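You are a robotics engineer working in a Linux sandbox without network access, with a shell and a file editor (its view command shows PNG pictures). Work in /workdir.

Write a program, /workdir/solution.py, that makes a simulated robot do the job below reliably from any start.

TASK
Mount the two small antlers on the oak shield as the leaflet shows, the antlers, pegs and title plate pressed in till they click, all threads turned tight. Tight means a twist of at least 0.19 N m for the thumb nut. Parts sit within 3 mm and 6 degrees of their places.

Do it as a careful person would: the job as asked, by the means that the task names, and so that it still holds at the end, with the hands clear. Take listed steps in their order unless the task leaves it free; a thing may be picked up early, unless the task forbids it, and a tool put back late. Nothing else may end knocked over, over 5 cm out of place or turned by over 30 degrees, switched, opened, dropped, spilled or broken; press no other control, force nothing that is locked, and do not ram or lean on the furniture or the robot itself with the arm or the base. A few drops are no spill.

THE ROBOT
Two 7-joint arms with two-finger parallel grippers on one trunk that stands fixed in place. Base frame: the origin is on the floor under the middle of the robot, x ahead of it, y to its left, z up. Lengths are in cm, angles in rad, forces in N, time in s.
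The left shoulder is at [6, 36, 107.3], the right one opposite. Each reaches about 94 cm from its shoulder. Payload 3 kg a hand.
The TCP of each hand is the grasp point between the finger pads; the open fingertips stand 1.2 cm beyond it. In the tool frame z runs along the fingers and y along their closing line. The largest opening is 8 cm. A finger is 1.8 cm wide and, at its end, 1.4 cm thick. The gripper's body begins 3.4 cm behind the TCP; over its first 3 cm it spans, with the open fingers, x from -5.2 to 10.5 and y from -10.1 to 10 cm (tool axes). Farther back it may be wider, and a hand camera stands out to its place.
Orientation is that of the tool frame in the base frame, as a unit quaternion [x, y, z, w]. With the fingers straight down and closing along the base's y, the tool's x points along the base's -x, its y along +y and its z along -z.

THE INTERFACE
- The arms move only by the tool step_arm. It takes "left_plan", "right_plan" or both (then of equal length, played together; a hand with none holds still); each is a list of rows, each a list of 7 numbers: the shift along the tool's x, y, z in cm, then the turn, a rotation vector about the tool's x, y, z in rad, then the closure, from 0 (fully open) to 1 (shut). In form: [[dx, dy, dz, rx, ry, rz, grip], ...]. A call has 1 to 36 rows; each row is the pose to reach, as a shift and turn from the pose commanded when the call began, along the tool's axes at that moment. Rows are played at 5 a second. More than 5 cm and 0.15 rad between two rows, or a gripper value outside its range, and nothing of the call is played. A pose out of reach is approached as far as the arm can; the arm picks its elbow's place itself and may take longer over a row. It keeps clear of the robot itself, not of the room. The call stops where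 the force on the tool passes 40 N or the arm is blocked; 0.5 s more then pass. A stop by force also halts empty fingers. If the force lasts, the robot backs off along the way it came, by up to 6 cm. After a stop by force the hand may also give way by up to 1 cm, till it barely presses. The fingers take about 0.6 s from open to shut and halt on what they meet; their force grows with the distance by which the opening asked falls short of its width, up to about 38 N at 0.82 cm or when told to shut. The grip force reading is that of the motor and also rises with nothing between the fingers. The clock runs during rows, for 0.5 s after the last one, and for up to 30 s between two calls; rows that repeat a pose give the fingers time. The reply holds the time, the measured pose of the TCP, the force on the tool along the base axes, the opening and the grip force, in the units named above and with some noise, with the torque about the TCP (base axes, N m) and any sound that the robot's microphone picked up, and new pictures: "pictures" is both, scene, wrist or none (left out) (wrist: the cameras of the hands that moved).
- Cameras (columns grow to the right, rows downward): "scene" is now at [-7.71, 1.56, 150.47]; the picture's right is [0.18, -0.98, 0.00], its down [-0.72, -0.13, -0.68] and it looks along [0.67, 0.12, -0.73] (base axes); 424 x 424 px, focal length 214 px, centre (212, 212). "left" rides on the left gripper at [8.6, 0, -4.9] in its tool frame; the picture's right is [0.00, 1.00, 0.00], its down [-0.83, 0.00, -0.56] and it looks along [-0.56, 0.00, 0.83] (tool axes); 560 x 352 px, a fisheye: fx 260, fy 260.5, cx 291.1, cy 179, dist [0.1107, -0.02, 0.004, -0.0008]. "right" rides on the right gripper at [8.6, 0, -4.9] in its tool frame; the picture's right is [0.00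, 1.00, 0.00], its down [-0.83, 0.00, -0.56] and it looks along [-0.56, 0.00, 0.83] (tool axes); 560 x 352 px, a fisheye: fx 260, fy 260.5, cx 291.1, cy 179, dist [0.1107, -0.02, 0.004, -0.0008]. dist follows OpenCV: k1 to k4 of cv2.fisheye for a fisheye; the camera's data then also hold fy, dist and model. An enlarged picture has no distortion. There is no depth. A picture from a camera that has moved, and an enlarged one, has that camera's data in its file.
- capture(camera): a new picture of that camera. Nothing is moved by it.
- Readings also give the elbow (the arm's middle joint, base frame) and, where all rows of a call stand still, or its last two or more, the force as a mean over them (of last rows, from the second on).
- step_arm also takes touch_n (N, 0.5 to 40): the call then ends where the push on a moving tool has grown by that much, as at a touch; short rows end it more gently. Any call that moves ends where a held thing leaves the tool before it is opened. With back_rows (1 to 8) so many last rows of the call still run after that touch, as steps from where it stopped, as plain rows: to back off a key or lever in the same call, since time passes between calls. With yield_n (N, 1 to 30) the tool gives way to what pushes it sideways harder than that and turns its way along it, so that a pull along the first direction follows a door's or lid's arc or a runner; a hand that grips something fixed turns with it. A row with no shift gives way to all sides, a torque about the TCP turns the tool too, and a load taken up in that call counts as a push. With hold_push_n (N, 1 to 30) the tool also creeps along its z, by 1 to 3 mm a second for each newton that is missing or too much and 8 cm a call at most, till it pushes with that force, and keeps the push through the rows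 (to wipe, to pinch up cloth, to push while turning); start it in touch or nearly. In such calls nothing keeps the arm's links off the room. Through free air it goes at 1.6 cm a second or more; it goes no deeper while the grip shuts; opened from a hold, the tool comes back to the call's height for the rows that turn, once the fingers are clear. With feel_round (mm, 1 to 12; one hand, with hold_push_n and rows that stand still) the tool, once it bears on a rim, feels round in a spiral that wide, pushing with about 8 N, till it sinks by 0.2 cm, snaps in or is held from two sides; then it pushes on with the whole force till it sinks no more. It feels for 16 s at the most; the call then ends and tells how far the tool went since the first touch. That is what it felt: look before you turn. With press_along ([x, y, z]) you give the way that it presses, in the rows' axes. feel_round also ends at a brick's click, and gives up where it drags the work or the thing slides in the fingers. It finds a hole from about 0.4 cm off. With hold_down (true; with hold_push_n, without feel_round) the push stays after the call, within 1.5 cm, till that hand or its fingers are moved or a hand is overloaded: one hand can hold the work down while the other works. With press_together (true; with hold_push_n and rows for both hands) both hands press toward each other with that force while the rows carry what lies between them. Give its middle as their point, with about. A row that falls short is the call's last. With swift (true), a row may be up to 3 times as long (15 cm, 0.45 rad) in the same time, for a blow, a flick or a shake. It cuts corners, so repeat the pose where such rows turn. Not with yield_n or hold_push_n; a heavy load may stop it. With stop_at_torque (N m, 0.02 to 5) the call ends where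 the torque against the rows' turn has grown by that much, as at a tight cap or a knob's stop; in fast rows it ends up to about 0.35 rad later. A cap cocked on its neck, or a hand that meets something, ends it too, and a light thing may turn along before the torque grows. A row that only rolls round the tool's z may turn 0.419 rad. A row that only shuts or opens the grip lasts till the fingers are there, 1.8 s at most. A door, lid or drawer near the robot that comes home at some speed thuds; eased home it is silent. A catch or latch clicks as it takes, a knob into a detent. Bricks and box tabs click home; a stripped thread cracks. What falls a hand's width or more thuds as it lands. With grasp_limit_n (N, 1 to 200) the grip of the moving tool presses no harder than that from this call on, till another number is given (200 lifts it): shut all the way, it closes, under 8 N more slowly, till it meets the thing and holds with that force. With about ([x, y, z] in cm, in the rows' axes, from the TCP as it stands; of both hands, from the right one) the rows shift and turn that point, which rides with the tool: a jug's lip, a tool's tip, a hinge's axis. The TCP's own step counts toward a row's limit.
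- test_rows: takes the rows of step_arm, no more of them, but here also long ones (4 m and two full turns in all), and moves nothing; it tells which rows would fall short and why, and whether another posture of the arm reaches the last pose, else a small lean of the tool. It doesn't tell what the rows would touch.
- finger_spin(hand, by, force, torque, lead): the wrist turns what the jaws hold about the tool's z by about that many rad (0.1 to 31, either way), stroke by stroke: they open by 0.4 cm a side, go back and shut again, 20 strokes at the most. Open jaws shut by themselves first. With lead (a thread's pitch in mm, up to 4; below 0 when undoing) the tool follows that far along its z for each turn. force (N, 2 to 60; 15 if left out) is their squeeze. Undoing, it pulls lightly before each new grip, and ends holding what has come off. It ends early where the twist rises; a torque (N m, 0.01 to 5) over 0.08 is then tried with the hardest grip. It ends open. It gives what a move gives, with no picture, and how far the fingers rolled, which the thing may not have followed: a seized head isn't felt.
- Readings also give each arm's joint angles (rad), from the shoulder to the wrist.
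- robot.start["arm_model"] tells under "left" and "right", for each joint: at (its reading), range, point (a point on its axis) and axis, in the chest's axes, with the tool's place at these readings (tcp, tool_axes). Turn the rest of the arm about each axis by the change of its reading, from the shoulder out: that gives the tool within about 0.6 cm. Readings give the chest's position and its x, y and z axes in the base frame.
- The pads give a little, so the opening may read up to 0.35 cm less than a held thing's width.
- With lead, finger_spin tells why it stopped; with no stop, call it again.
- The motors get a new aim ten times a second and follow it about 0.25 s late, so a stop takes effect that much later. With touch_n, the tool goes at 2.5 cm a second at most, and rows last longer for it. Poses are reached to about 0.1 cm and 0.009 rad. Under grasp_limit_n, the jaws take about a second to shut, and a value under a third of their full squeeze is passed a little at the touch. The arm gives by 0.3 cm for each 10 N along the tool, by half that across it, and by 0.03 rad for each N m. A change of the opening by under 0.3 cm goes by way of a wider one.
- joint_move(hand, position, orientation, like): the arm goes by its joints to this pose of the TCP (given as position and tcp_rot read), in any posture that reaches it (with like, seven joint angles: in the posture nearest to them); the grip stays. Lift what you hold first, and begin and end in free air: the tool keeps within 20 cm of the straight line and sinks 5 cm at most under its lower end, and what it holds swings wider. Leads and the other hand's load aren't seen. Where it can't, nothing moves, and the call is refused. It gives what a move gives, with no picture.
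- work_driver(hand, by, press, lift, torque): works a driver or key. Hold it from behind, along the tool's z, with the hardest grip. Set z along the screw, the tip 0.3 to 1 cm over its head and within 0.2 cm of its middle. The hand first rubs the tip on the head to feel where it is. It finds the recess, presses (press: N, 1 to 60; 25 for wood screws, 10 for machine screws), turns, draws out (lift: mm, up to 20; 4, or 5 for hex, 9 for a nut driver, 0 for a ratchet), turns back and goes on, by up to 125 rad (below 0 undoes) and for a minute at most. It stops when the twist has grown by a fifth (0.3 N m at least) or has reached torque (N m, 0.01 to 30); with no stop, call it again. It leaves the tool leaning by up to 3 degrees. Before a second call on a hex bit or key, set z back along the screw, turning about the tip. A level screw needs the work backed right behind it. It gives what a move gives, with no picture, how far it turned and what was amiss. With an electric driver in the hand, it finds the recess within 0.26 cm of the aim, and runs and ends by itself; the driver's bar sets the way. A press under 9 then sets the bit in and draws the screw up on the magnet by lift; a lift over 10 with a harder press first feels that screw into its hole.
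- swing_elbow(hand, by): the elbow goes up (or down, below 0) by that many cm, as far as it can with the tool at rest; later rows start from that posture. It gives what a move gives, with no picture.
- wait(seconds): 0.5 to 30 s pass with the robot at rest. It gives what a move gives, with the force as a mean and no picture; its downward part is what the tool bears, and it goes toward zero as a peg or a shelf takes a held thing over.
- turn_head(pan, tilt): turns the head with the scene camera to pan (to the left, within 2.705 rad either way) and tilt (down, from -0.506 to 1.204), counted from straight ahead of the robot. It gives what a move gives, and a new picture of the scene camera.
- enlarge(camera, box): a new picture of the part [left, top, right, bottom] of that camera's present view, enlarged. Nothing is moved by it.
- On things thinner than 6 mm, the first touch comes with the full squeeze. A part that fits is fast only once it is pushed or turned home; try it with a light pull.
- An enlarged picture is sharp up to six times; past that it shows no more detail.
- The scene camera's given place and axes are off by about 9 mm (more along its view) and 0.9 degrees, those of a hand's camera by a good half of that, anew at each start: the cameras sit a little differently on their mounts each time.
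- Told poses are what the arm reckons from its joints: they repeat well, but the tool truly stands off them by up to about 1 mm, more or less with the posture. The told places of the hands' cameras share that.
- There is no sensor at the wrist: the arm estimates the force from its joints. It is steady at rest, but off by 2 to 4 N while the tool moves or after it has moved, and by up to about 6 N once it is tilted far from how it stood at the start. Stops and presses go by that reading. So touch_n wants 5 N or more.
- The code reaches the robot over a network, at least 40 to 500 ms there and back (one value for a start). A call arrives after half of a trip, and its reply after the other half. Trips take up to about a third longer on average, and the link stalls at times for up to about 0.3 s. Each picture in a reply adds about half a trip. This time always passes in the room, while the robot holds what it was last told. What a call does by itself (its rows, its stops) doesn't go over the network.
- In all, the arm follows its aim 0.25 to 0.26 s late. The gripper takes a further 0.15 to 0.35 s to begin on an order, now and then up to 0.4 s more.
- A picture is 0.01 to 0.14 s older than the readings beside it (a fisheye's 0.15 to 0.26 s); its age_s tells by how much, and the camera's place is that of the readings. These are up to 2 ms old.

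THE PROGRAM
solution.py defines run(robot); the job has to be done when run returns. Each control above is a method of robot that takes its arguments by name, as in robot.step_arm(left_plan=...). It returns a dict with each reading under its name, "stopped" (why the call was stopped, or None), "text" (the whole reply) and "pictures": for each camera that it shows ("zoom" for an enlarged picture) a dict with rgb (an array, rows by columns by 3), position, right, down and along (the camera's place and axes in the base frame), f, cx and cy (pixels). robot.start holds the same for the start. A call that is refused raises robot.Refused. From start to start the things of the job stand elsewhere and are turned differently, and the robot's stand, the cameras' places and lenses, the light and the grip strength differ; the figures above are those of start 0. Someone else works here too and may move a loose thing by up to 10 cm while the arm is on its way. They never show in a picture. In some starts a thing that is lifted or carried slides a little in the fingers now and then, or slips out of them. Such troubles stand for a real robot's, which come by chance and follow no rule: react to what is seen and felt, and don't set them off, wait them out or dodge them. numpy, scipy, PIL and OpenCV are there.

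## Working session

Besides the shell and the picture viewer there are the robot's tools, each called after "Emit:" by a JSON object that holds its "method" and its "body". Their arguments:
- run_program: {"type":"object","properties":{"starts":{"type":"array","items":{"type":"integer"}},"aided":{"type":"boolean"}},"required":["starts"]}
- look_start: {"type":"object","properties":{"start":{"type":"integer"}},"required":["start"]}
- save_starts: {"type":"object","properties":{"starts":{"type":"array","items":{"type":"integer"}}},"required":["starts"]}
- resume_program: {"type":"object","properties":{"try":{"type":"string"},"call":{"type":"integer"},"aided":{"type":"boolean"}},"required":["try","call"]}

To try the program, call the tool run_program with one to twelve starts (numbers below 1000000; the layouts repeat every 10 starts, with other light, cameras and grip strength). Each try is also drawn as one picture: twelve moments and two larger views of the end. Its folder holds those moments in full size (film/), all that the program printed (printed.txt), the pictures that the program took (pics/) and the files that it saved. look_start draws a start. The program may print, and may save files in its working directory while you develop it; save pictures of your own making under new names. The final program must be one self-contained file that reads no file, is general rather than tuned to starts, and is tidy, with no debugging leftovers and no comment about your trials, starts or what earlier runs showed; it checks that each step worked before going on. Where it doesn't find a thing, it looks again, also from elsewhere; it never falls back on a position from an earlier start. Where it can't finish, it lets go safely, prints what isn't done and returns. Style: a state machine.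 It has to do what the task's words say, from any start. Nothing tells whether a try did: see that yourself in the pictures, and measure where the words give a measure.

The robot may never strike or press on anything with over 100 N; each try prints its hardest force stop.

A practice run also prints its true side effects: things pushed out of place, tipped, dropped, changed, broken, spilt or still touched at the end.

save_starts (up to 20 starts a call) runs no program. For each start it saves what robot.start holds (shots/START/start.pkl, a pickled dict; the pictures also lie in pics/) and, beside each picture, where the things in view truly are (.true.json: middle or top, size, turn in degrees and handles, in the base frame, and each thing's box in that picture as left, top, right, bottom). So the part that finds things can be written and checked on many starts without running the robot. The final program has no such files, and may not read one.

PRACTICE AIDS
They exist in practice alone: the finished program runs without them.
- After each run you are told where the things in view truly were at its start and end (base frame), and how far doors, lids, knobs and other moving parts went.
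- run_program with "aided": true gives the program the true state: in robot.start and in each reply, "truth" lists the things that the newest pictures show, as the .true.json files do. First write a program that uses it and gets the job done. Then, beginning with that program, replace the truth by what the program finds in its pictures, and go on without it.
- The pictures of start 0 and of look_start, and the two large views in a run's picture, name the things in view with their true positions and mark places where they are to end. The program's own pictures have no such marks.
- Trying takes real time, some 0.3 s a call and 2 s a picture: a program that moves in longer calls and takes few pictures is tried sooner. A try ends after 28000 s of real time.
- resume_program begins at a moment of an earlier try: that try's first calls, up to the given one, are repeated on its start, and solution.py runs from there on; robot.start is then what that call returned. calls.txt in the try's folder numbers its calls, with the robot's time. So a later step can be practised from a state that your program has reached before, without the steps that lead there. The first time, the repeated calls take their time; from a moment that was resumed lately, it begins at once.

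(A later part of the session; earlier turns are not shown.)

```bash
cd /workdir/dev && cat s3_vision.py s3b_scan.py
```

```text
# ---------------------------------------------------------------- pictures

MOUNT = frame((8.59, 0.0, -4.86), rot(y=-0.5974) @ rot(z=np.pi / 2))
TINTS = np.array([[1, 0, -1], [-0.5, 1, -0.5], [1 / 3, 1 / 3, 1 / 3]], np.float32)
COLOURS = {     # warmth, greenness and lightness against those of the table: their middle and their spread
    'table': ((0.0, 0.0, -0.1), (0.08, 0.04, 0.4)),
    'oak': ((1.17, 0.08, 0.0), (0.16, 0.05, 0.4)),
    'felt': ((0.18, 0.32, -0.4), (0.12, 0.07, 0.35)),
    'walnut': ((0.8, -0.03, -0.6), (0.25, 0.05, 0.35)),
    'steel': ((0.35, -0.01, 0.5), (0.12, 0.04, 0.35)),
    'brass': ((1.5, 0.35, -0.1), (0.35, 0.11, 0.55)),
    'gilt': ((1.17, 0.23, 0.15), (0.22, 0.06, 0.4)),
    'bone': ((0.52, 0.03, 0.2), (0.17, 0.04, 0.35)),
    'pine': ((0.73, 0.02, 0.15), (0.1, 0.035, 0.35)),
}
OPPONENT = np.array([[0.33, 0.33, 0.33], [0.7, 0.0, -0.7], [-0.6, 1.2, -0.6]], np.float32)


def make_finger():
    """The finger on the tool's +y side, with its pad at y = 0."""
    s = Shape()
    for half, section in ((0.9, ((0.0, -0.6), (0.0, 1.2), (1.3, 1.2), (1.4, -0.6))),
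                          (1.05, ((0.6, -0.6), (1.4, -0.6), (1.3, -2.0), (2.6, -2.0), (1.1, -3.5), (2.6, -3.5)))):
        s.pieces.append(np.array([(x, y, z) for x in np.linspace(-half, half, 3) for y, z in section]))
    return s


FINGER = make_finger()


class Camera:
    """A hand's camera: the correction of its told place, and the table's colour as it sees it."""

    def __init__(self):
        self.fix = np.eye(4)
        self.table = None


class View:
    """One picture of a hand's camera."""

    def __init__(self, picture, camera, width):
        self.camera, self.width, self.rgb = camera, width, picture['rgb']
        axes = np.array([picture['right'], picture['down'], picture['along']], float).T
        self.told = frame(picture['position'], Rotation.from_matrix(axes).as_matrix())
        self.tool = self.told @ inv(MOUNT)
        self.f = np.array([picture['f'], picture.get('fy', picture['f'])])
        self.centre = np.array([picture['cx'], picture['cy']]) - 0.5
        self.dist = picture.get('dist')
        self.size = np.array(self.rgb.shape[1::-1])
        self.feat = cv2.GaussianBlur(self.rgb.astype(np.float32) @ OPPONENT.T, (0, 0), 0.8)
        grain = self.feat - cv2.GaussianBlur(self.feat, (0, 0), 2.0)
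        self.noise = float(np.median(norm(grain, axis=2)))
        self.cache = {}

    @property
    def pose(self):
        return self.told @ self.camera.fix

    def project(self, points, pose=None):
        return lens(apply(inv(self.pose if pose is None else pose), points), self.f, self.centre, self.dist)

    def scale(self, point):
        """Pixels for each cm at this point."""
        return self.f[0] / norm(point - self.pose[:3, 3])

    def within(self, uv, margin=3):
        return (uv > margin).all(-1) & (uv < self.size - 1 - margin).all(-1)

    def pick(self, image, uv):
        q = np.clip(np.rint(uv), 0, self.size - 1).astype(int)
        return image[q[..., 1], q[..., 0]]

    def fingers(self):
        return [(FINGER, self.tool @ flat(0, 0, 0, turn) @ flat(0, self.width / 2, 0)) for turn in (0, np.pi)]

    def shows(self, points, covers=(), margin=0.1):
        """Which points lie in the picture, behind neither the fingers nor the (shape, pose) pairs in covers."""
        shown = self.within(self.project(points), 5)
        for shape, T in self.fingers() + list(covers):
            shown[shown] = ~shape.hides(T, points[shown], self.pose[:3, 3], margin)
        return shown

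    def skyline(self, covers):
        """For each pixel, the height at which its ray meets the fingers or the covers at the earliest."""
        sky = np.zeros(self.size[::-1], np.float32)
        pieces = [apply(T, corners) for shape, T in self.fingers() + list(covers) for corners, _ in shape.hulls]
        for points in sorted(pieces, key=lambda points: points[:, 2].max()):
            own = apply(inv(self.pose), points)
            own = own[own[:, 2] > 0.3]
            if len(own) > 2:
                uv = np.clip(lens(own, self.f, self.centre, self.dist), -3000, 3000)
                cv2.fillConvexPoly(sky, cv2.convexHull(np.rint(uv).astype(np.int32)), float(points[:, 2].max()))
        return cv2.dilate(sky, np.ones((3, 3)))

    @cached_property
    def tint(self):
        return np.log(cv2.GaussianBlur(self.rgb.astype(np.float32), (0, 0), 1.0) + 4) @ TINTS.T

    def likeness(self, colour):
        """How well each pixel has this colour, from 0 to 1."""
        middle, spread_ = np.array(COLOURS[colour], np.float32)
        off = (((self.tint - self.camera.table - middle) / spread_) ** 2).sum(2)
        return 1 / (1 + (off / 5) ** 3)

    def slopes(self, blur):
        """Products of the colour gradients, relative to the brightness, at this blur."""
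        blur = round(2 ** (round(2 * np.log2(max(blur, 0.7))) / 2), 2)
        if blur not in self.cache:
            smooth = cv2.GaussianBlur(self.feat, (0, 0), blur)
            gain = np.hypot(blur, 1.2) * 2.5 / (smooth[..., :1] + 8)
            gy, gx = (g * gain for g in np.gradient(smooth, axis=(0, 1)))
            self.cache[blur] = np.stack([(gx * gx).sum(2), (gx * gy).sum(2), (gy * gy).sum(2)], -1)
        return self.cache[blur]

    def find_edges(self, uv, normal, reach):
        """How far along each normal the nearest strong edge lies, and how much to trust it."""
        s = np.arange(-np.ceil(reach) - 1.5, np.ceil(reach) + 1.6, 0.5)
        tangent = normal[:, ::-1] * [1, -1]
        profile = 0
        for side in (-1.5, 0.0, 1.5):
            q = ((uv + side * tangent)[:, None] + s[None, :, None] * normal[:, None]).astype(np.float32)
            profile = profile + cv2.remap(self.feat, q[..., 0], q[..., 1], cv2.INTER_LINEAR,
                                          borderMode=cv2.BORDER_REPLICATE) / 3
        slope = norm(profile[:, 4:] - profile[:, :-4], axis=2)
        s = s[2:-2]
        peak = (slope[:, 1:-1] >= slope[:, :-2]) & (slope[:, 1:-1] > slope[:, 2:])
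        k = 1 + np.argmax(slope[:, 1:-1] * peak * np.exp(-(s[1:-1] / reach) ** 2), 1)
        i = np.arange(len(uv))
        a, b, c = slope[i, k - 1], slope[i, k], slope[i, k + 1]
        offset = s[k] + 0.25 * np.clip((a - c) / np.minimum(a - 2 * b + c, -1e-6), -1, 1)
        floor = 2.0 * self.noise + 0.02 * profile[..., 0].mean(1)
        return offset, np.clip(b / floor - 0.8, 0, 1) * peak[i, k - 1]


def lens(v, f, centre, dist):
    """Pixels of points given in a camera's own frame."""
    if dist is None:
        return v[..., :2] / np.maximum(v[..., 2:], 1e-3) * f + centre
    r = np.maximum(norm(v[..., :2], axis=-1, keepdims=True), 1e-9)
    a = np.minimum(np.arctan2(r, v[..., 2:]), 1.6)
    a2 = a * a
    return v[..., :2] / r * a * (1 + a2 * (dist[0] + a2 * (dist[1] + a2 * (dist[2] + a2 * dist[3])))) * f + centre


class Sight:
    """The edges that one view shows of a shape, which sits at offset on a thing that stands at T."""

    def __init__(self, view, shape, T, covers, offset=np.eye(4)):
        self.view, self.shape, self.offset = view, shape, offset
        own, _, weights = shape.contour(apply(inv(T @ offset), view.pose[:3, 3]))
        self.shown = view.shows(apply(T @ offset, own), covers)
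        self.share = (weights * self.shown).sum() / max(weights.sum(), 1e-9)

    def place(self, T, pivot):
        """Works out the edges' pixels and normals, and how they move with a twist about pivot."""
        view, T = self.view, T @ self.offset
        own, tangents, weights = self.shape.contour(apply(inv(T), view.pose[:3, 3]))
        points = apply(T, own)
        uv = view.project(points)
        self.keep = keep = (weights > 0) & self.shown & view.within(uv)
        points, self.own, self.uv, self.weight = points[keep], own[keep], uv[keep], weights[keep]
        moves = [tangents[keep] @ T[:3, :3].T] + [np.tile(a, (len(points), 1)) for a in pivot[:3, :3].T]
        moves += [np.cross(a, points - pivot[:3, 3]) for a in pivot[:3, :3].T]
        motion = np.moveaxis(view.project(points + 1e-3 * np.array(moves)) - self.uv, 0, -1) * 1e3
        self.normal, self.motion = unit(motion[..., 0])[:, ::-1] * [1, -1], motion[..., 1:]
        return len(points)


def moved(T, pivot, x):
    return pivot @ twist(x) @ inv(pivot) @ T


def search(sights, T, pivot, span, step):
    """The pose on a grid of twists about pivot whose edges lie best on those of the pictures."""
    arm = np.abs(apply(inv(pivot) @ T, sights[0].shape.body)).max(0)
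    lever = np.r_[1, 1, 1, np.hypot(arm[1], arm[2]), np.hypot(arm[0], arm[2]), np.hypot(arm[0], arm[1])]
    while np.prod(2 * np.ceil(span * lever / step) + 1) > 6000:
        step *= 1.15
    grid = np.stack(np.meshgrid(*[np.linspace(-s, s, 2 * int(np.ceil(s * k / step)) + 1)
                                  for s, k in zip(span, lever)]), -1).reshape(-1, 6)
    score, total = np.zeros(len(grid)), 1e-9
    for sight in sights:
        some = slice(None, None, 1 + sight.place(T, pivot) // 220)
        view, n, w = sight.view, sight.normal[some], sight.weight[some]
        uv = sight.uv[some] + np.moveaxis(sight.motion[some] @ grid.T, -1, 0)
        j = view.pick(view.slopes(0.45 * step * view.scale(T[:3, 3])), uv)
        strength = np.sqrt(np.maximum((j * np.c_[n[:, 0] ** 2, 2 * n[:, 0] * n[:, 1], n[:, 1] ** 2]).sum(2), 0))
        score += (strength / (strength + 0.2)) @ w
        total += w.sum()
    score = score / total - 0.01 * ((grid / np.maximum(span, 1e-9)) ** 2).sum(1)
    return moved(T, pivot, grid[np.argmax(score)]), step


class Fit:
    """A pose, the share of the visible edges that agree with it, and the share that is visible."""

    def __init__(self, pose, sights):
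        self.pose, self.sights = pose, sights
        agree = sum((s.weight * s.trust)[np.abs(s.miss) < max(1.5, 0.035 * s.view.scale(pose[:3, 3]))].sum()
                    for s in sights)
        self.match = agree / max(sum(s.weight.sum() for s in sights), 1e-9)
        self.seen = max((s.share for s in sights), default=0.0)


def refine(sights, T, pivot, sigma, prior, reach):
    """Least squares on the edges; sigma is how far each part of the twist from prior is trusted."""
    sigma = np.maximum(np.asarray(sigma, float), 1e-4)
    change = inv(pivot) @ T @ inv(prior) @ pivot
    x = np.r_[change[:3, 3], rotvec(change[:3, :3])]
    for shrink in (1.0, 1.0, 0.7, 0.5, 0.35, 0.25, 0.2, 0.2):
        sights = [s for s in sights if s.place(T, pivot)]
        rows = [np.zeros((0, 9))]
        for s in sights:
            pixels = max(2.5, shrink * reach * s.view.scale(T[:3, 3]))
            s.miss, s.trust = s.view.find_edges(s.uv, s.normal, pixels)
            rows.append(np.c_[np.einsum('na,nak->nk', s.normal, s.motion), s.miss, s.weight * s.trust,
                              np.full(len(s.uv), pixels)])
        rows = np.vstack(rows)
        A, b, weight, dx = rows[:, :6], rows[:, 6], rows[:, 7], np.zeros(6)
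        for k in range(5):
            w = 0.1 * weight / (1 + ((b - A @ dx) / (rows[:, 8] * (0.6 if k < 2 else 0.3))) ** 2)
            dx = np.linalg.solve((A.T * w) @ A + np.diag(sigma ** -2), (A.T * w) @ b - x / sigma ** 2)
        x += dx
        T = moved(prior, pivot, x)
    return Fit(T, sights)


def fit(shape, T, views, span, sigma, pivot=None, covers=(), step=0.2, riders=()):
    """Finds a shape's pose near T: on a grid of twists about pivot within span first, then finely.

    riders are (shape, offset) pairs that move with it, and whose edges count as its own.
    """
    members = [(shape, np.eye(4)), *riders]

    def sighted(pose):
        hiding = [(own, pose @ offset) for own, offset in members]
        sights = [Sight(view, own, pose, [*covers, *hiding[:k], *hiding[k + 1:]], offset)
                  for view in views for k, (own, offset) in enumerate(members)]
        return [sight for sight in sights if sight.share > 0.04]

    prior, span = T, np.array(span, float)
    pivot = frame(apply(T, shape.middle)) if pivot is None else pivot
    sights = sighted(T)
    while span.any() and sights:
        T, used = search(sights, T, pivot, span, step)
        span, sights = span * 0.35 * (used > 1.4 * step), sighted(T)
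    return refine(sights, T, pivot, sigma, prior, step)


def calibrate(camera, sights, T):
    """Corrects the camera's place by sights of one thing that lies flat, and gives that thing's pose."""
    def misses(x):
        rows = [x[:6] / [1, 1, 1, 0.02, 0.02, 0.02]]
        for s in sights:
            uv = s.view.project(apply(T @ flat(x[6], x[7], 0, x[8]), s.own), s.view.told @ twist(x[:6]))
            rows.append((((uv - s.uv) * s.normal).sum(1) - s.miss) * np.sqrt(s.weight * s.trust))
        return np.concatenate(rows)

    x = least_squares(misses, np.zeros(9), loss='soft_l1', f_scale=0.7, x_scale=[1, 1, 1, 0.05, 0.05, 0.05, 1, 1, 0.1]).x
    camera.fix = twist(x[:6])
    return T @ flat(x[6], x[7], 0, x[8])



def legibility(view, T):
    """How much better the lettering reads if the plate stands at T than if it stands half a turn round."""
    cells = level(grid((-0.744, -3.14), (0.75, 3.15), 0.0125)[::-1, :, ::-1], 1.7)
    uv = view.project(apply(T, cells)).astype(np.float32).reshape(120, -1, 2)
    face = -cv2.resize(cv2.remap(view.feat[..., 0], uv, None, cv2.INTER_LINEAR), (63, 10), interpolation=cv2.INTER_AREA)
    right, wrong = (cv2.matchTemplate(face, np.ascontiguousarray(text), cv2.TM_CCOEFF_NORMED).max()
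                    for text in (LETTERING, LETTERING[::-1, ::-1]))
    return float(right - wrong)


# ---------------------------------------------------------------- finding things

AREA = np.array([[48.0, -36.0], [108.0, 80.0]])     # the corners of the place where things are looked for
CELL = 0.4
LAYERS = 26


def learn_table(camera, views):
    """The table's colour is that of the bluer part of what the views show at the table's height."""
    points = level(grid(*AREA, 1.0), TABLE)
    tints = np.vstack([view.pick(view.tint, view.project(points[view.shows(points)])) for view in views])
    blue = np.median(tints[tints[:, 0] < np.percentile(tints[:, 0], 40)], 0)
    camera.table = np.median(tints[norm(tints[:, :2] - blue[:2], axis=1) < 0.12], 0)


def relief(covers, xy, margin=0.0):
    """The height of the highest of the (shape, pose) pairs, or of the table, over places xy."""
    return np.max([np.full(len(xy), TABLE)] + [shape.heights(T, xy, margin)[1] for shape, T in covers], 0)


class Scan:
    """Views laid over a grid of cells above the table, in which things show by their colours."""

    def __init__(self, views, box):
        self.views, self.box = views, box
        self.xy = grid(*box, CELL)
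        self.pixels = {}

    def layer(self, k):
        """For each view, the pixel of each cell of a layer, or -1."""
        if k not in self.pixels:
            self.pixels[k] = []
            for view in self.views:
                uv = view.project(level(self.xy, TABLE + CELL * k))
                index = np.rint(uv[:, 1]) * view.size[0] + np.rint(uv[:, 0])
                self.pixels[k].append(np.where(view.within(uv, 6), index, -1).astype(np.int32))
        return self.pixels[k]

    def fuse(self, colour, covers):
        """Gives a function that tells how well cells have the colour at heights z: 0 to 1, or 0.4 if hidden."""
        images = [(view.likeness(colour).ravel(), view.skyline(covers).ravel()) for view in self.views]
        layers = np.full((LAYERS, self.xy[..., 0].size), np.nan, np.float32)

        def read(cells, z):
            index = np.clip(np.rint((z - TABLE) / CELL), 0, LAYERS - 1).astype(int)
            for k in np.flatnonzero(np.bincount(index.ravel(), minlength=LAYERS) * np.isnan(layers[:, 0])):
                total, count = 0.004, 0.01
                for (like, sky), at in zip(images, self.layer(k)):
                    shown = (at >= 0) & (sky[at] < TABLE + CELL * k + 0.01)
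                    total, count = total + like[at] * shown, count + shown
                layers[k] = total / count
            return layers[index, cells]
        return read

    def cells(self, xy):
        q = np.clip(np.rint((xy - self.box[0]) / CELL), 0, np.array(self.xy.shape[:2]) - 1).astype(int)
        return q[..., 0] * self.xy.shape[1] + q[..., 1]

    def table(self):
        """The corners of the bare part of the table, which ends at the back where the leaflet stands."""
        bare = self.fuse('table', ())(self.cells(self.xy), np.full(self.xy.shape[:2], TABLE)) > 0.6
        x, y = self.xy[:, 0, 0], self.xy[0, :, 1]
        rows, columns = x[bare.sum(1) * CELL > 20], y[bare.sum(0) * CELL > 10]
        backs = [x[np.flatnonzero(column)[-1]] for column in bare.T if column.sum() * CELL > 10]
        return np.array([[rows[0], columns[0]], [np.percentile(backs, 20), columns[-1]]])

    def guesses(self, shape, covers, ups, lifts, count):
        """The likeliest poses of a shape that lies on the table or on the covers, or by lifts higher."""
        read = self.fuse(shape.colour, covers)
        ground = relief(covers, self.xy.reshape(-1, 2))
        stride = 1 + int(shape.radius / 7)
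        places = self.xy[::stride, ::stride].reshape(-1, 2)
        found = []
        for up in ups:
            rest = shape.resting(up)
            inner, outer = shape.stencil(rest)
            anchor = inner[np.argmin(norm(inner[:, :2] - inner[:, :2].mean(0), axis=1))].copy()
            rest = shifted(rest, [-anchor[0], -anchor[1], 0])
            inner[:, :2] -= anchor[:2]
            outer[:, :2] -= anchor[:2]
            turns = shape.turns if abs(rest[2, 2]) > 0.999 else 1
            n = int(2 * np.pi * norm(inner[:, :2], axis=1).max() / (2 * stride * CELL) / turns) + 1 if turns else 1
            at = self.cells(places)
            likely = np.max([read(at, ground[at] + anchor[2] + h) for h in (0, 0.8, 1.6, 2.4)], 0)
            centres = spread(places[likely > 0.42], 5000)
            for yaw in np.arange(n) * 2 * np.pi / n / max(turns, 1) if len(centres) else ():
                R = rot(z=yaw)[:2, :2]
                on, off = (self.cells(centres[:, None] + points[:, :2] @ R.T) for points in (inner, outer))
                base = np.maximum(np.sort(ground[on] - inner[:, 3], axis=1)[:, -3:][:, :1], TABLE)
                for z in (base + lift for lift in lifts):
                    score = read(on, z + inner[:, 2]).mean(1) - read(off, z + outer[:, 2]).mean(1)
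                    found += [(score[i], centres[i], z[i, 0], yaw, rest) for i in np.argsort(-score)[:60]]
        best = []
        for score, centre, z, yaw, rest in sorted(found, key=lambda guess: -guess[0])[:300]:
            T = flat(*centre, z, yaw) @ rest
            if score > 0.15 and len(best) < count and all(shape.apart(T, other) > 1.8 for _, other in best):
                best.append((score, T))
        return best
```

```bash
cd /workdir/dev && cat s4_arm.py s5_plan.py
```

```text
# ---------------------------------------------------------------- arms

def hand_pose(p, yaw, lean=(0.0, 0.0, 0.0)):
    """The tool pointing down with its camera behind it, seen along yaw, then turned by lean."""
    return frame(p, rot(*lean) @ rot(z=yaw) @ DOWN)


class Arm:
    """One arm with its gripper and camera."""

    def __init__(self, robot, side, reply):
        self.robot, self.side = robot, side
        self.sign = 1 if side == 'left' else -1
        self.shoulder = np.array(reply['chest position']) + [6.0, 36.0 * self.sign, 0.0]
        self.camera = Camera()
        self.grip, self.limit = 0.0, None
        self.lens = None
        self.read(reply)

    def read(self, reply):
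        side = self.side
        if side + '_position' in reply:
            self.pose = frame(reply[side + '_position'], Rotation.from_quat(reply[side + '_tcp_rot']).as_matrix())
            self.width = reply[side + '_width']
            self.wound = self.sign * (reply[side + '_joint angles'][6] + np.pi / 4)
            self.force = np.array(reply.get(side + '_mean force', reply[side + '_contact_force']), float)
        return reply

    def bearing(self, p, z):
        """The yaw at which a hand at p that points along z has its wrist in the middle of its range."""
        angle = np.arctan2(p[..., 1] - self.shoulder[1], p[..., 0] - self.shoulder[0])
        return angle - self.sign * np.pi / 4 + z[..., 0] * np.sin(angle) - z[..., 1] * np.cos(angle)

    def roll(self, T):
        x, z = T[..., :3, 0], T[..., :3, 2]
        back = x - (z - UP) * x[..., 2:] / np.minimum(z[..., 2:] - 1, -1e-6)
        return wrap(np.arctan2(-back[..., 1], -back[..., 0]) - self.bearing(T[..., :3, 3], z))

    def wrist(self, T):
        """The middle of the wrist for tool poses, and the axis that it bends about."""
        z = T[..., :3, 2]
        flange = T[..., :3, 3] - 20.7 * z
        axis = unit(np.cross(z, self.shoulder - flange))
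        return flange + 8.8 * np.cross(axis, z), axis

    def strain(self, T):
        """How awkward tool poses are: infinite where they are out of reach."""
        lean, roll = np.arccos(np.clip(-T[..., 2, 2], -1, 1)), np.abs(self.roll(T))
        stretch = norm(self.wrist(T)[0] - self.shoulder, axis=-1)
        cost = (2.5 * lean ** 2 + np.interp(stretch, [68.5, 71.0, 71.65], [0, 0.7, 5])
                + np.interp(roll, [0, 2.4, 2.7, 3.08], [0, 0.1, 0.5, 4]))
        return np.where((lean < 0.9) & (roll < 3.08) & (stretch < 71.65), cost, np.inf)

    def way(self, poses, pace):
        """Poses on the way through the given ones, each of which is repeated, with the wrist kept in its range."""
        way, roll = [self.pose], self.wound
        for B in poses:
            A = way[-1]
            lean_a, lean_b = (rotvec(swing(-UP, T[:3, 2])) for T in (A, B))
            start = roll + wrap(self.roll(A) - roll)
            shift, turn = gap(A, B)
            roll = start + wrap(self.roll(B) - start) if turn < 0.4 else self.roll(B)
            n = int(max(shift / pace, 1.1 * max(turn, abs(roll - start)) / 0.14)) + 1
            while True:
                leg = [A]
                for t in np.arange(1, n + 1) / n:
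                    p, lean = A[:3, 3] + t * (B[:3, 3] - A[:3, 3]), lean_a + t * (lean_b - lean_a)
                    leg.append(hand_pose(p, start + t * (roll - start) + self.bearing(p, -rot(*lean)[:, 2]), lean))
                if max(gap(a, b)[1] for a, b in zip(leg, leg[1:])) < 0.14:
                    break
                n += 1 + n // 8
            way += leg[1:] + [B]
        return way[1:]

    def rows(self, way):
        steps = [inv(self.pose) @ T for T in way]
        return [[*map(float, S[:3, 3]), *map(float, rotvec(S[:3, :3])), float(self.grip)] for S in steps]

    def play(self, rows, **options):
        return self.read(self.robot.step_arm(**{self.side + '_plan': rows}, **options))

    def go(self, *poses, pace=4.0, **options):
        """Moves through the poses, by pace cm a row."""
        way = self.way(poses, pace)
        while True:
            n = 1
            while n < min(36, len(way)) and gap(self.pose, way[n])[1] < 2.4:
                n += 1
            now, way = way[:n], way[n:]
            reply = self.play(self.rows(now), **options)
            if reply['stopped'] or not way:
                return reply

    def settle(self, T):
        """Moves to a pose nearby and takes out what the arm falls short."""
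        reply = self.go(T, pace=2.0)
        shift, turn = gap(self.pose, T)
        if not reply['stopped'] and (shift > 0.025 or turn > 0.004):
            reply = self.go(T)
        return reply

    def aim_jaws(self, width):
        """Sets the opening for the moves to come."""
        self.grip = float(np.clip(1 - width / 8.0, 0, 1))

    def jaws(self, width, force=200.0):
        self.aim_jaws(width)
        return self.play(self.rows([self.pose] * 2), grasp_limit_n=force)

    def feel(self, force, width):
        """Pushes straight down and feels round for a hole, in a spiral of that many mm."""
        down = [float(v) for v in -self.pose[2, :3]]
        return self.play(self.rows([self.pose] * 3), hold_push_n=force, feel_round=width, press_along=down)

    def spin(self, by, torque):
        reply = self.read(self.robot.finger_spin(hand=self.side, by=by, force=20, torque=torque, lead=1.0))
        self.aim_jaws(self.width)
        return reply

    def look(self):
        self.lens = View(self.robot.capture(camera=self.side)['pictures'][self.side], self.camera, self.width)
        return self.lens

    def zoom(self, point, radius):
        """An enlarged picture of what lies within radius of the point."""
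        wide = self.lens or self.look()
        own = apply(inv(self.pose @ MOUNT @ self.camera.fix), point)
        f, size = wide.f, wide.size
        half = float(np.clip(1.1 * f[0] * np.arctan2(radius, norm(own)), 47, size[1] / 2 - 1))
        middle = np.clip(lens(own, f, wide.centre, wide.dist), half, size - half)
        box = [int(v) for v in np.r_[middle - half, middle + half]]
        return View(self.robot.enlarge(camera=self.side, box=box)['pictures']['zoom'], self.camera, self.width)


# ---------------------------------------------------------------- grasps and room

FINGER_BOXES = np.array([((-0.9, 0.0, -0.6), (0.9, 1.4, 1.2)), ((-1.05, 0.6, -1.3), (1.05, 2.0, -0.6)),
                         ((-1.05, 1.1, -3.4), (1.05, 2.6, -1.3))])
BODY_BOXES = np.array([((-2.0, -10.1, -4.2), (2.0, 10.1, -3.4)), ((-2.8, -10.1, -10.5), (2.8, 10.1, -4.2)),
                       ((-5.2, -1.8, -11.0), (-2.8, 1.8, -4.2)), ((2.8, -2.0, -11.0), (7.5, 2.0, -5.5)),
                       ((7.5, -1.5, -11.0), (11.0, 1.5, -4.4)), ((-4.4, -4.4, -21.0), (4.4, 4.4, -11.0))])
SPARE = 1.1         # how much wider than a thing the fingers open round it


def skin(boxes, step):
    """Points on the front faces and on the upright sides of boxes."""
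    points = []
    for low, high in boxes:
        counts = np.ceil((high - low) / [step, step, 2 * step]).astype(int) + 1
        p = np.stack(np.meshgrid(*map(np.linspace, low, high, counts)), -1).reshape(-1, 3)
        points.append(p[(p[:, :2] == low[:2]).any(1) | (p == high).any(1)])
    return np.vstack(points)


FINGER_SKIN, BODY_SKIN = skin(FINGER_BOXES, 0.75), skin(BODY_BOXES, 2.0)
WRIST_SKIN = np.vstack([level(circle(5.4, n=16)[1:8], z) for z in np.linspace(-8, 8, 7)])


class Grasps:
    """Tool poses in a thing's frame, each with the width between the fingers and a cost."""

    def __init__(self, poses, widths, costs):
        self.poses, self.widths, self.costs = np.array(poses), np.array(widths), np.array(costs, float)

    def only(self, index, costs=None):
        return Grasps(self.poses[index], self.widths[index], (self.costs if costs is None else costs)[index])


def pinches(shape, places):
    """All ways to pinch a shape at places of (middle, closing line, width, depths along the fingers, cost)."""
    rows = []
    for middle, line, width, depths, cost in places:
        start = swing(np.array([0.0, 1.0, 0.0]), unit(line)) @ DOWN
        for R in (start @ rot(y=a) @ rot(z=b) for a in np.radians(np.arange(0, 360, 5)) for b in (0, np.pi)):
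            for depth in depths:
                G = frame(middle - depth * R[:, 2], R)
                x, y, z = np.abs(apply(inv(G), shape.body) + [0, 0, 100]).T - [[0], [0], [100]]
                fingers = any(((x < high[0] + 0.1) & (y > width / 2 + low[1] + 0.35) & (y < width / 2 + high[1] + 0.7)
                               & (z < high[2])).any() for low, high in FINGER_BOXES)
                if not fingers and not ((z < -3.0) & ((x < 3.3) | (y < 2.5)) & (x < 11.5) & (y < 10.6)).any():
                    rows.append((G, width, cost + 0.8 * (depth - depths[0])))
    return Grasps(*zip(*rows))


def antler_pinches(side):
    spline = CubicSpline(np.arange(len(BEAM)), np.array(BEAM) * [side, 1, 1, 1])
    for s, cost in ((1.3, 0.0), (1.5, 0.2), (1.75, 0.7), (2.5, 4.0)):
        square = swing(UP, unit(spline(s, 1)[:3]))
        for angle in np.radians(np.arange(0, 180, 10)):
            yield spline(s)[:3], square @ [np.cos(angle), np.sin(angle), 0], 2 * spline(s)[3], (0.55,), cost


class Part:
    """How a kind of part is held and mounted."""

    def __init__(self, seats, squeeze, entry, drop, ending, places, top=None):
        self.seats = [flat(x, y, FACE + z) for x, y, z in seats]
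        self.squeeze = squeeze      # the fingers' force
        self.entry = entry          # its height over its seat when it begins to go on or in
        self.drop = drop            # the greatest height over its seat at which it may be let go
        self.ending = ending        # 'rest', 'screw' or 'click'
        self.places = places        # where it is pinched
        self.top = top              # where fingers press on it: their height and their opening


def across(height, width, depths, line=(0, 1, 0), cost=0.0):
    return [(height * UP, np.array(line, float), width, depths, cost)]


def on_mount(offsets, z):
    return [(x, STUDS[0][1], z) for x, _ in offsets]


PARTS = {       # in the leaflet's order
    'pad': Part(on_mount([(0, 0)], 0.0), 12, 5.0, 0.5, 'rest', across(0.25, 6.0, (0.55, 0.8, 1.0)), (0.5, 0.0)),
    'block': Part(on_mount([(0, 0)], 0.5), 35, 4.5, 0.3, 'rest',
                  across(1.2, 5.0, (0.45, 0.85, 1.25)) + across(1.2, 2.4, (0.0,), UP, 2.0), (2.4, 0.0)),
    'cover': Part(on_mount([(0, 0)], 2.9), 12, 2.1, 0.35, 'rest', across(0.2, 5.0, (0.65, 1.0)), (0.4, 0.0)),
    'washer': Part(on_mount(STUDS, 3.3), 15, 1.7, 0.7, 'rest', across(0.2, 2.5, (0.55, 0.8, 1.0)), (0.4, 1.0)),
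    'nut': Part(on_mount(STUDS, 3.7 + THREAD), 20, 0.7, 0.1, 'screw', across(1.15, 2.4, (0.45, 0.7, 0.95))),
    'collar': Part(on_mount(BOSSES, 3.3), 20, 0.75, 0.35, 'rest', across(0.3, 3.5, (0.65, 0.95)), (0.6, 2.5)),
    'plate': Part([(0, 0, -1.2)], 30, 1.2, 0.7, 'click',
                  across(1.45, 7.2, (0.7, 1.02), (1, 0, 0)) + across(1.45, 2.4, (0.45, 0.7, 0.95))
                  + [((x, 0, 1.45), (0, 1, 0), 2.4, (0.7, 0.95), 1.2) for x in (-2.2, 2.2)], (1.7, 0.0)),
    'peg': Part([(x, y, -1.2) for x, y in PEG_HOLES], 200, 1.2, 0.0, 'click', across(5.0, 2.35, (0.1, 0.4, 0.8)), (5.8, 0.0)),
    'forked antler': Part(on_mount(BOSSES[:1], 4.05), 200, 1.85, 0.0, 'click', list(antler_pinches(-1))),
    'three-point antler': Part(on_mount(BOSSES[1:], 4.05), 200, 1.85, 0.0, 'click', list(antler_pinches(1))),
}


@lru_cache(None)
def grasps_of(kind):
    return pinches(SHAPES[kind], PARTS[kind].places)


class Room:
    """A map of how high things stand over the table, the leaflet's stand at its back included."""
    LOW, HIGH, STEP = np.array([30.0, -60.0]), np.array([125.0, 100.0]), 0.2

    def __init__(self, covers, back):
        xy = grid(self.LOW, self.HIGH, self.STEP)
        self.maps = {0: (TABLE + np.clip(2.7 * (xy[..., 0] - back), 0, 45)).astype(np.float32)}
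        for shape, T in covers:
            body = apply(T, shape.body)
            (a, b), (c, d) = self.cells(body.min(0) - 0.5), self.cells(body.max(0) + 0.5)
            patch = self.maps[0][a:c, b:d]
            patch[:] = np.maximum(patch, shape.heights(T, xy[a:c, b:d].reshape(-1, 2))[1].reshape(patch.shape))

    def cells(self, points):
        return np.rint((np.clip(points[..., :2], self.LOW, self.HIGH - 0.5) - self.LOW) / self.STEP).astype(np.int32)

    def lift(self, points, margin):
        """How far rows of points have to rise to be over all that stands within margin of them."""
        if margin not in self.maps:
            size = 2 * int(round(margin / self.STEP)) + 1
            self.maps[margin] = cv2.dilate(self.maps[0], cv2.getStructuringElement(cv2.MORPH_ELLIPSE, (size, size)))
        cells = self.cells(points)
        return (self.maps[margin][cells[..., 0], cells[..., 1]] - points[..., 2]).max(-1)

    def hand_lifts(self, arm, hands, widths, spare, margins):
        """The same for a hand in each pose and for each margin, its fingers anywhere up to spare wider."""
        opening = widths[:, None] + np.minimum(spare, 8 - widths)[:, None] * (FINGER_SKIN[:, 1] > 0.7)
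        finger = FINGER_SKIN + opening[..., None] * [0, 0.5, 0]
        turned, at = hands[:, :3, :3].transpose(0, 2, 1), hands[:, None, :3, 3]
        fingers = np.concatenate([finger, finger * [1, -1, 1]], 1) @ turned + at
        middle, axis = arm.wrist(hands)
        wrist = WRIST_SKIN @ np.stack([unit(np.cross(axis, UP)), np.cross(axis, unit(np.cross(axis, UP))), axis], 1)
        body = np.concatenate([BODY_SKIN @ turned + at, wrist + middle[:, None]], 1)
        return np.array([np.maximum(self.lift(fingers, m) + 0.07, self.lift(body, m + 0.6) + m + 0.1) for m in margins])


class Options:
    """What it costs an arm to hold a thing in each of some poses by each of some grasps."""

    def __init__(self, arm, room, poses, grasps, spare=SPARE, drop=0.0):
        self.arm, self.poses, self.grasps = arm, poses, grasps
        self.hands = np.array(poses)[:, None] @ grasps.poses
        self.costs, self.lifts = arm.strain(self.hands), np.zeros(self.hands.shape[:2])
        ok = np.isfinite(self.costs)
        if ok.any():
            lifts = room.hand_lifts(arm, self.hands[ok], grasps.widths[np.nonzero(ok)[1]], spare, (0.2, 0.6, 1.2))
            lifts = np.maximum(lifts, 0)
            costs = np.where(lifts <= drop, lifts + [[1.5], [0.3], [0.0]], np.inf)
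            self.costs[ok] += costs.min(0)
            self.lifts[ok] = np.take_along_axis(lifts, costs.argmin(0)[None], 0)[0]

    def onward(self, count):
        """The cheapest grasps, with the cost of this stage added to theirs."""
        costs = self.grasps.costs + self.costs.min(0)
        order = np.argsort(costs)
        return self.grasps.only(order[np.isfinite(costs[order])][:count], costs)

    def best(self):
        """The least cost, with the indices of its pose and its grasp."""
        total = self.costs + self.grasps.costs
        if not total.size:
            return np.inf, 0, 0
        i, k = np.unravel_index(np.argmin(total), total.shape)
        return total[i, k], i, k


# ---------------------------------------------------------------- plans

NEAR = 78.6         # an upright tool works well up to this far from its shoulder


class Plan:
    """An arm takes a thing by a grasp and brings it to its seat, or else sets it down in the pose spot."""

    def __init__(self, cost, arm, grasp, width, spot=None):
        self.cost, self.arm, self.grasp, self.width, self.spot = cost, arm, grasp, width, spot


def holdable(shape, T):
    """The poses from which a shape's grasps are counted: a round one can be taken from any side."""
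    return [T] if shape.turns else shape.alike(T)


def seatings(kind, T):
    """The poses in which a part is rightly in the seat T."""
    return [T] if kind == 'plate' else SHAPES[kind].alike(T)


def cheapest(plans):
    return min((plan for plan in plans if np.isfinite(plan.cost)), key=lambda plan: plan.cost, default=None)


def plan_direct(picks, room, kind, seat):
    plans = []
    for arm, grasps in picks:
        cost, _, k = Options(arm, room, seatings(kind, seat), grasps, 0.7, PARTS[kind].drop).best()
        if np.isfinite(cost):
            plans.append(Plan(cost, arm, grasps.poses[k], grasps.widths[k]))
    return cheapest(plans)


def free_spots(room, table, shape, up, arms, ends):
    """Lists of poses in which a shape can lie free on the table, each at one place, the handiest first."""
    rest = shape.resting(up)
    rest = shifted(rest, -apply(rest, [0, 0, 0]) * [1, 1, 0])
    foot = spread(apply(rest, shape.body), 150) * [1, 1, 0]
    xy = grid(table[0] + 4, table[1] - 4, 2.5).reshape(-1, 2)
    cost = sum(0.02 * norm(xy - end[:2, 3], axis=1) for end in ends)
    cost += sum(0.2 * np.maximum(norm(xy - arm.shoulder[:2], axis=1) - NEAR + 3, 0) for arm in arms)
    cost += 0.6 * (room.lift(level(xy, TABLE)[:, None], 4.0) > 0.1)
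    for x, y in xy[np.argsort(cost)]:
        poses = [flat(x, y, TABLE, yaw) for yaw in np.arange(24) * np.pi / 12]
        feet = np.array([apply(T, foot) for T in poses])
        inside = ((feet[..., :2] > table[0] + 2) & (feet[..., :2] < table[1] - 2)).all((1, 2))
        poses = [T @ rest for T, free in zip(poses, inside & (room.lift(feet, 1.6) < 0.1)) if free]
        if poses:
            yield poses


def plan_relay(picks, room, table, kind, T, up, takers):
    """The best way to set a thing down with its direction up on top, for one of the takers to go on from."""
    shape, plans = SHAPES[kind], []
    for arm, grasps in picks:
        for taker, onward in takers:
            found = 0
            for poses in islice(free_spots(room, table, shape, up, {arm, taker}, [T]), 60):
                put = Options(arm, room, poses, grasps, 0.7, 0.15)
                if onward is not None and np.isfinite(put.best()[0]):
                    then = (Options(taker, room, poses, onward).costs + onward.costs).min(1, keepdims=True)
                    put.costs += then if shape.turns else then.min()
                cost, i, k = put.best()
                if np.isfinite(cost):
                    plans.append(Plan(cost + 0.02 * gap(T, poses[i])[0], arm, grasps.poses[k], grasps.widths[k], poses[i]))
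                    found += 1
                    if found == 12:
                        break
    return cheapest(plans)


def first_holds(arms, room, kind, T, count):
    picks = [(arm, Options(arm, room, holdable(SHAPES[kind], T), grasps_of(kind)).onward(count)) for arm in arms]
    return [(arm, grasps) for arm, grasps in picks if len(grasps.costs)]


def plan_part(arms, room, table, kind, T, seat):
    """How to bring the part at T to its seat, or a step nearer to it; None if no arm can."""
    shape, picks = SHAPES[kind], first_holds(arms, room, kind, T, 400)
    direct = plan_direct(picks, room, kind, seat)
    if direct and direct.cost < 5.0:
        return direct
    picks = [(arm, grasps.only(slice(60))) for arm, grasps in picks]
    takers = [(arm, Options(arm, room, seatings(kind, seat), grasps_of(kind), 0.7, PARTS[kind].drop).onward(40))
              for arm in arms]
    takers = sorted((pair for pair in takers if len(pair[1].costs)), key=lambda pair: pair[1].costs[0])[:1]
    relay = plan_relay(picks, room, table, kind, T, shape.ups[0], takers)
    if direct or relay:
        return relay if not direct or relay and relay.cost + 1.5 < direct.cost else direct
    usual = unit(shape.ups[0])
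    for up in sorted(shape.ups[1:], key=lambda up: -unit(up) @ usual):
        if unit(up) @ usual > T[2, :3] @ usual + 0.2:
            relay = relay or plan_relay(picks, room, table, kind, T, up, [(arms[0], None)])
    return relay


def overreach(arm, shield):
    """How much farther than is good the studs stand from the arm's shoulder."""
    return np.maximum(norm(apply(shield, level(STUDS, 0))[:, :2] - arm.shoulder[:2], axis=1) - NEAR, 0)


def plan_draw(arm, shield, fixed, loose):
    """The stud to draw the shield nearer by, the way to draw it, and the poses that the shield passes."""
    foot, options = SHAPES['shield'].body * [1, 1, 0], []
    for stud in level(STUDS, 6.3):
        toward = unit((arm.shoulder - apply(shield, stud)) * [1, 1, 0])
        for step in (0.5 * rot(z=angle) @ toward for angle in np.linspace(-0.8, 0.8, 9)):
            way, blocked = [shield], False
            for n in range(1, 25):
                at = apply(way[-1], stud)
                r = (at - apply(way[-1], [0, 1.2, 0]))[:2]
                turn = (r[0] * step[1] - r[1] * step[0]) / (55 + r @ r)
                way.append(flat(*(at + step), turn) @ flat(*-at) @ way[-1])
                if fixed.lift(apply(way[-1], foot), 0.6) > 0.1:
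                    break
                blocked |= loose.lift(apply(way[-1], foot), 1.0) > 0.1
                shift, turn = gap(shield, way[-1])
                cost = overreach(arm, way[-1]).sum() + 0.1 * shift + 0.5 * turn + 0.02 * n + 0.7 * blocked
                options.append((cost, stud, n * step, list(way)))
    if not options:
        raise Trouble('the shield is hemmed in')
    return min(options, key=lambda option: option[0])[1:]
```

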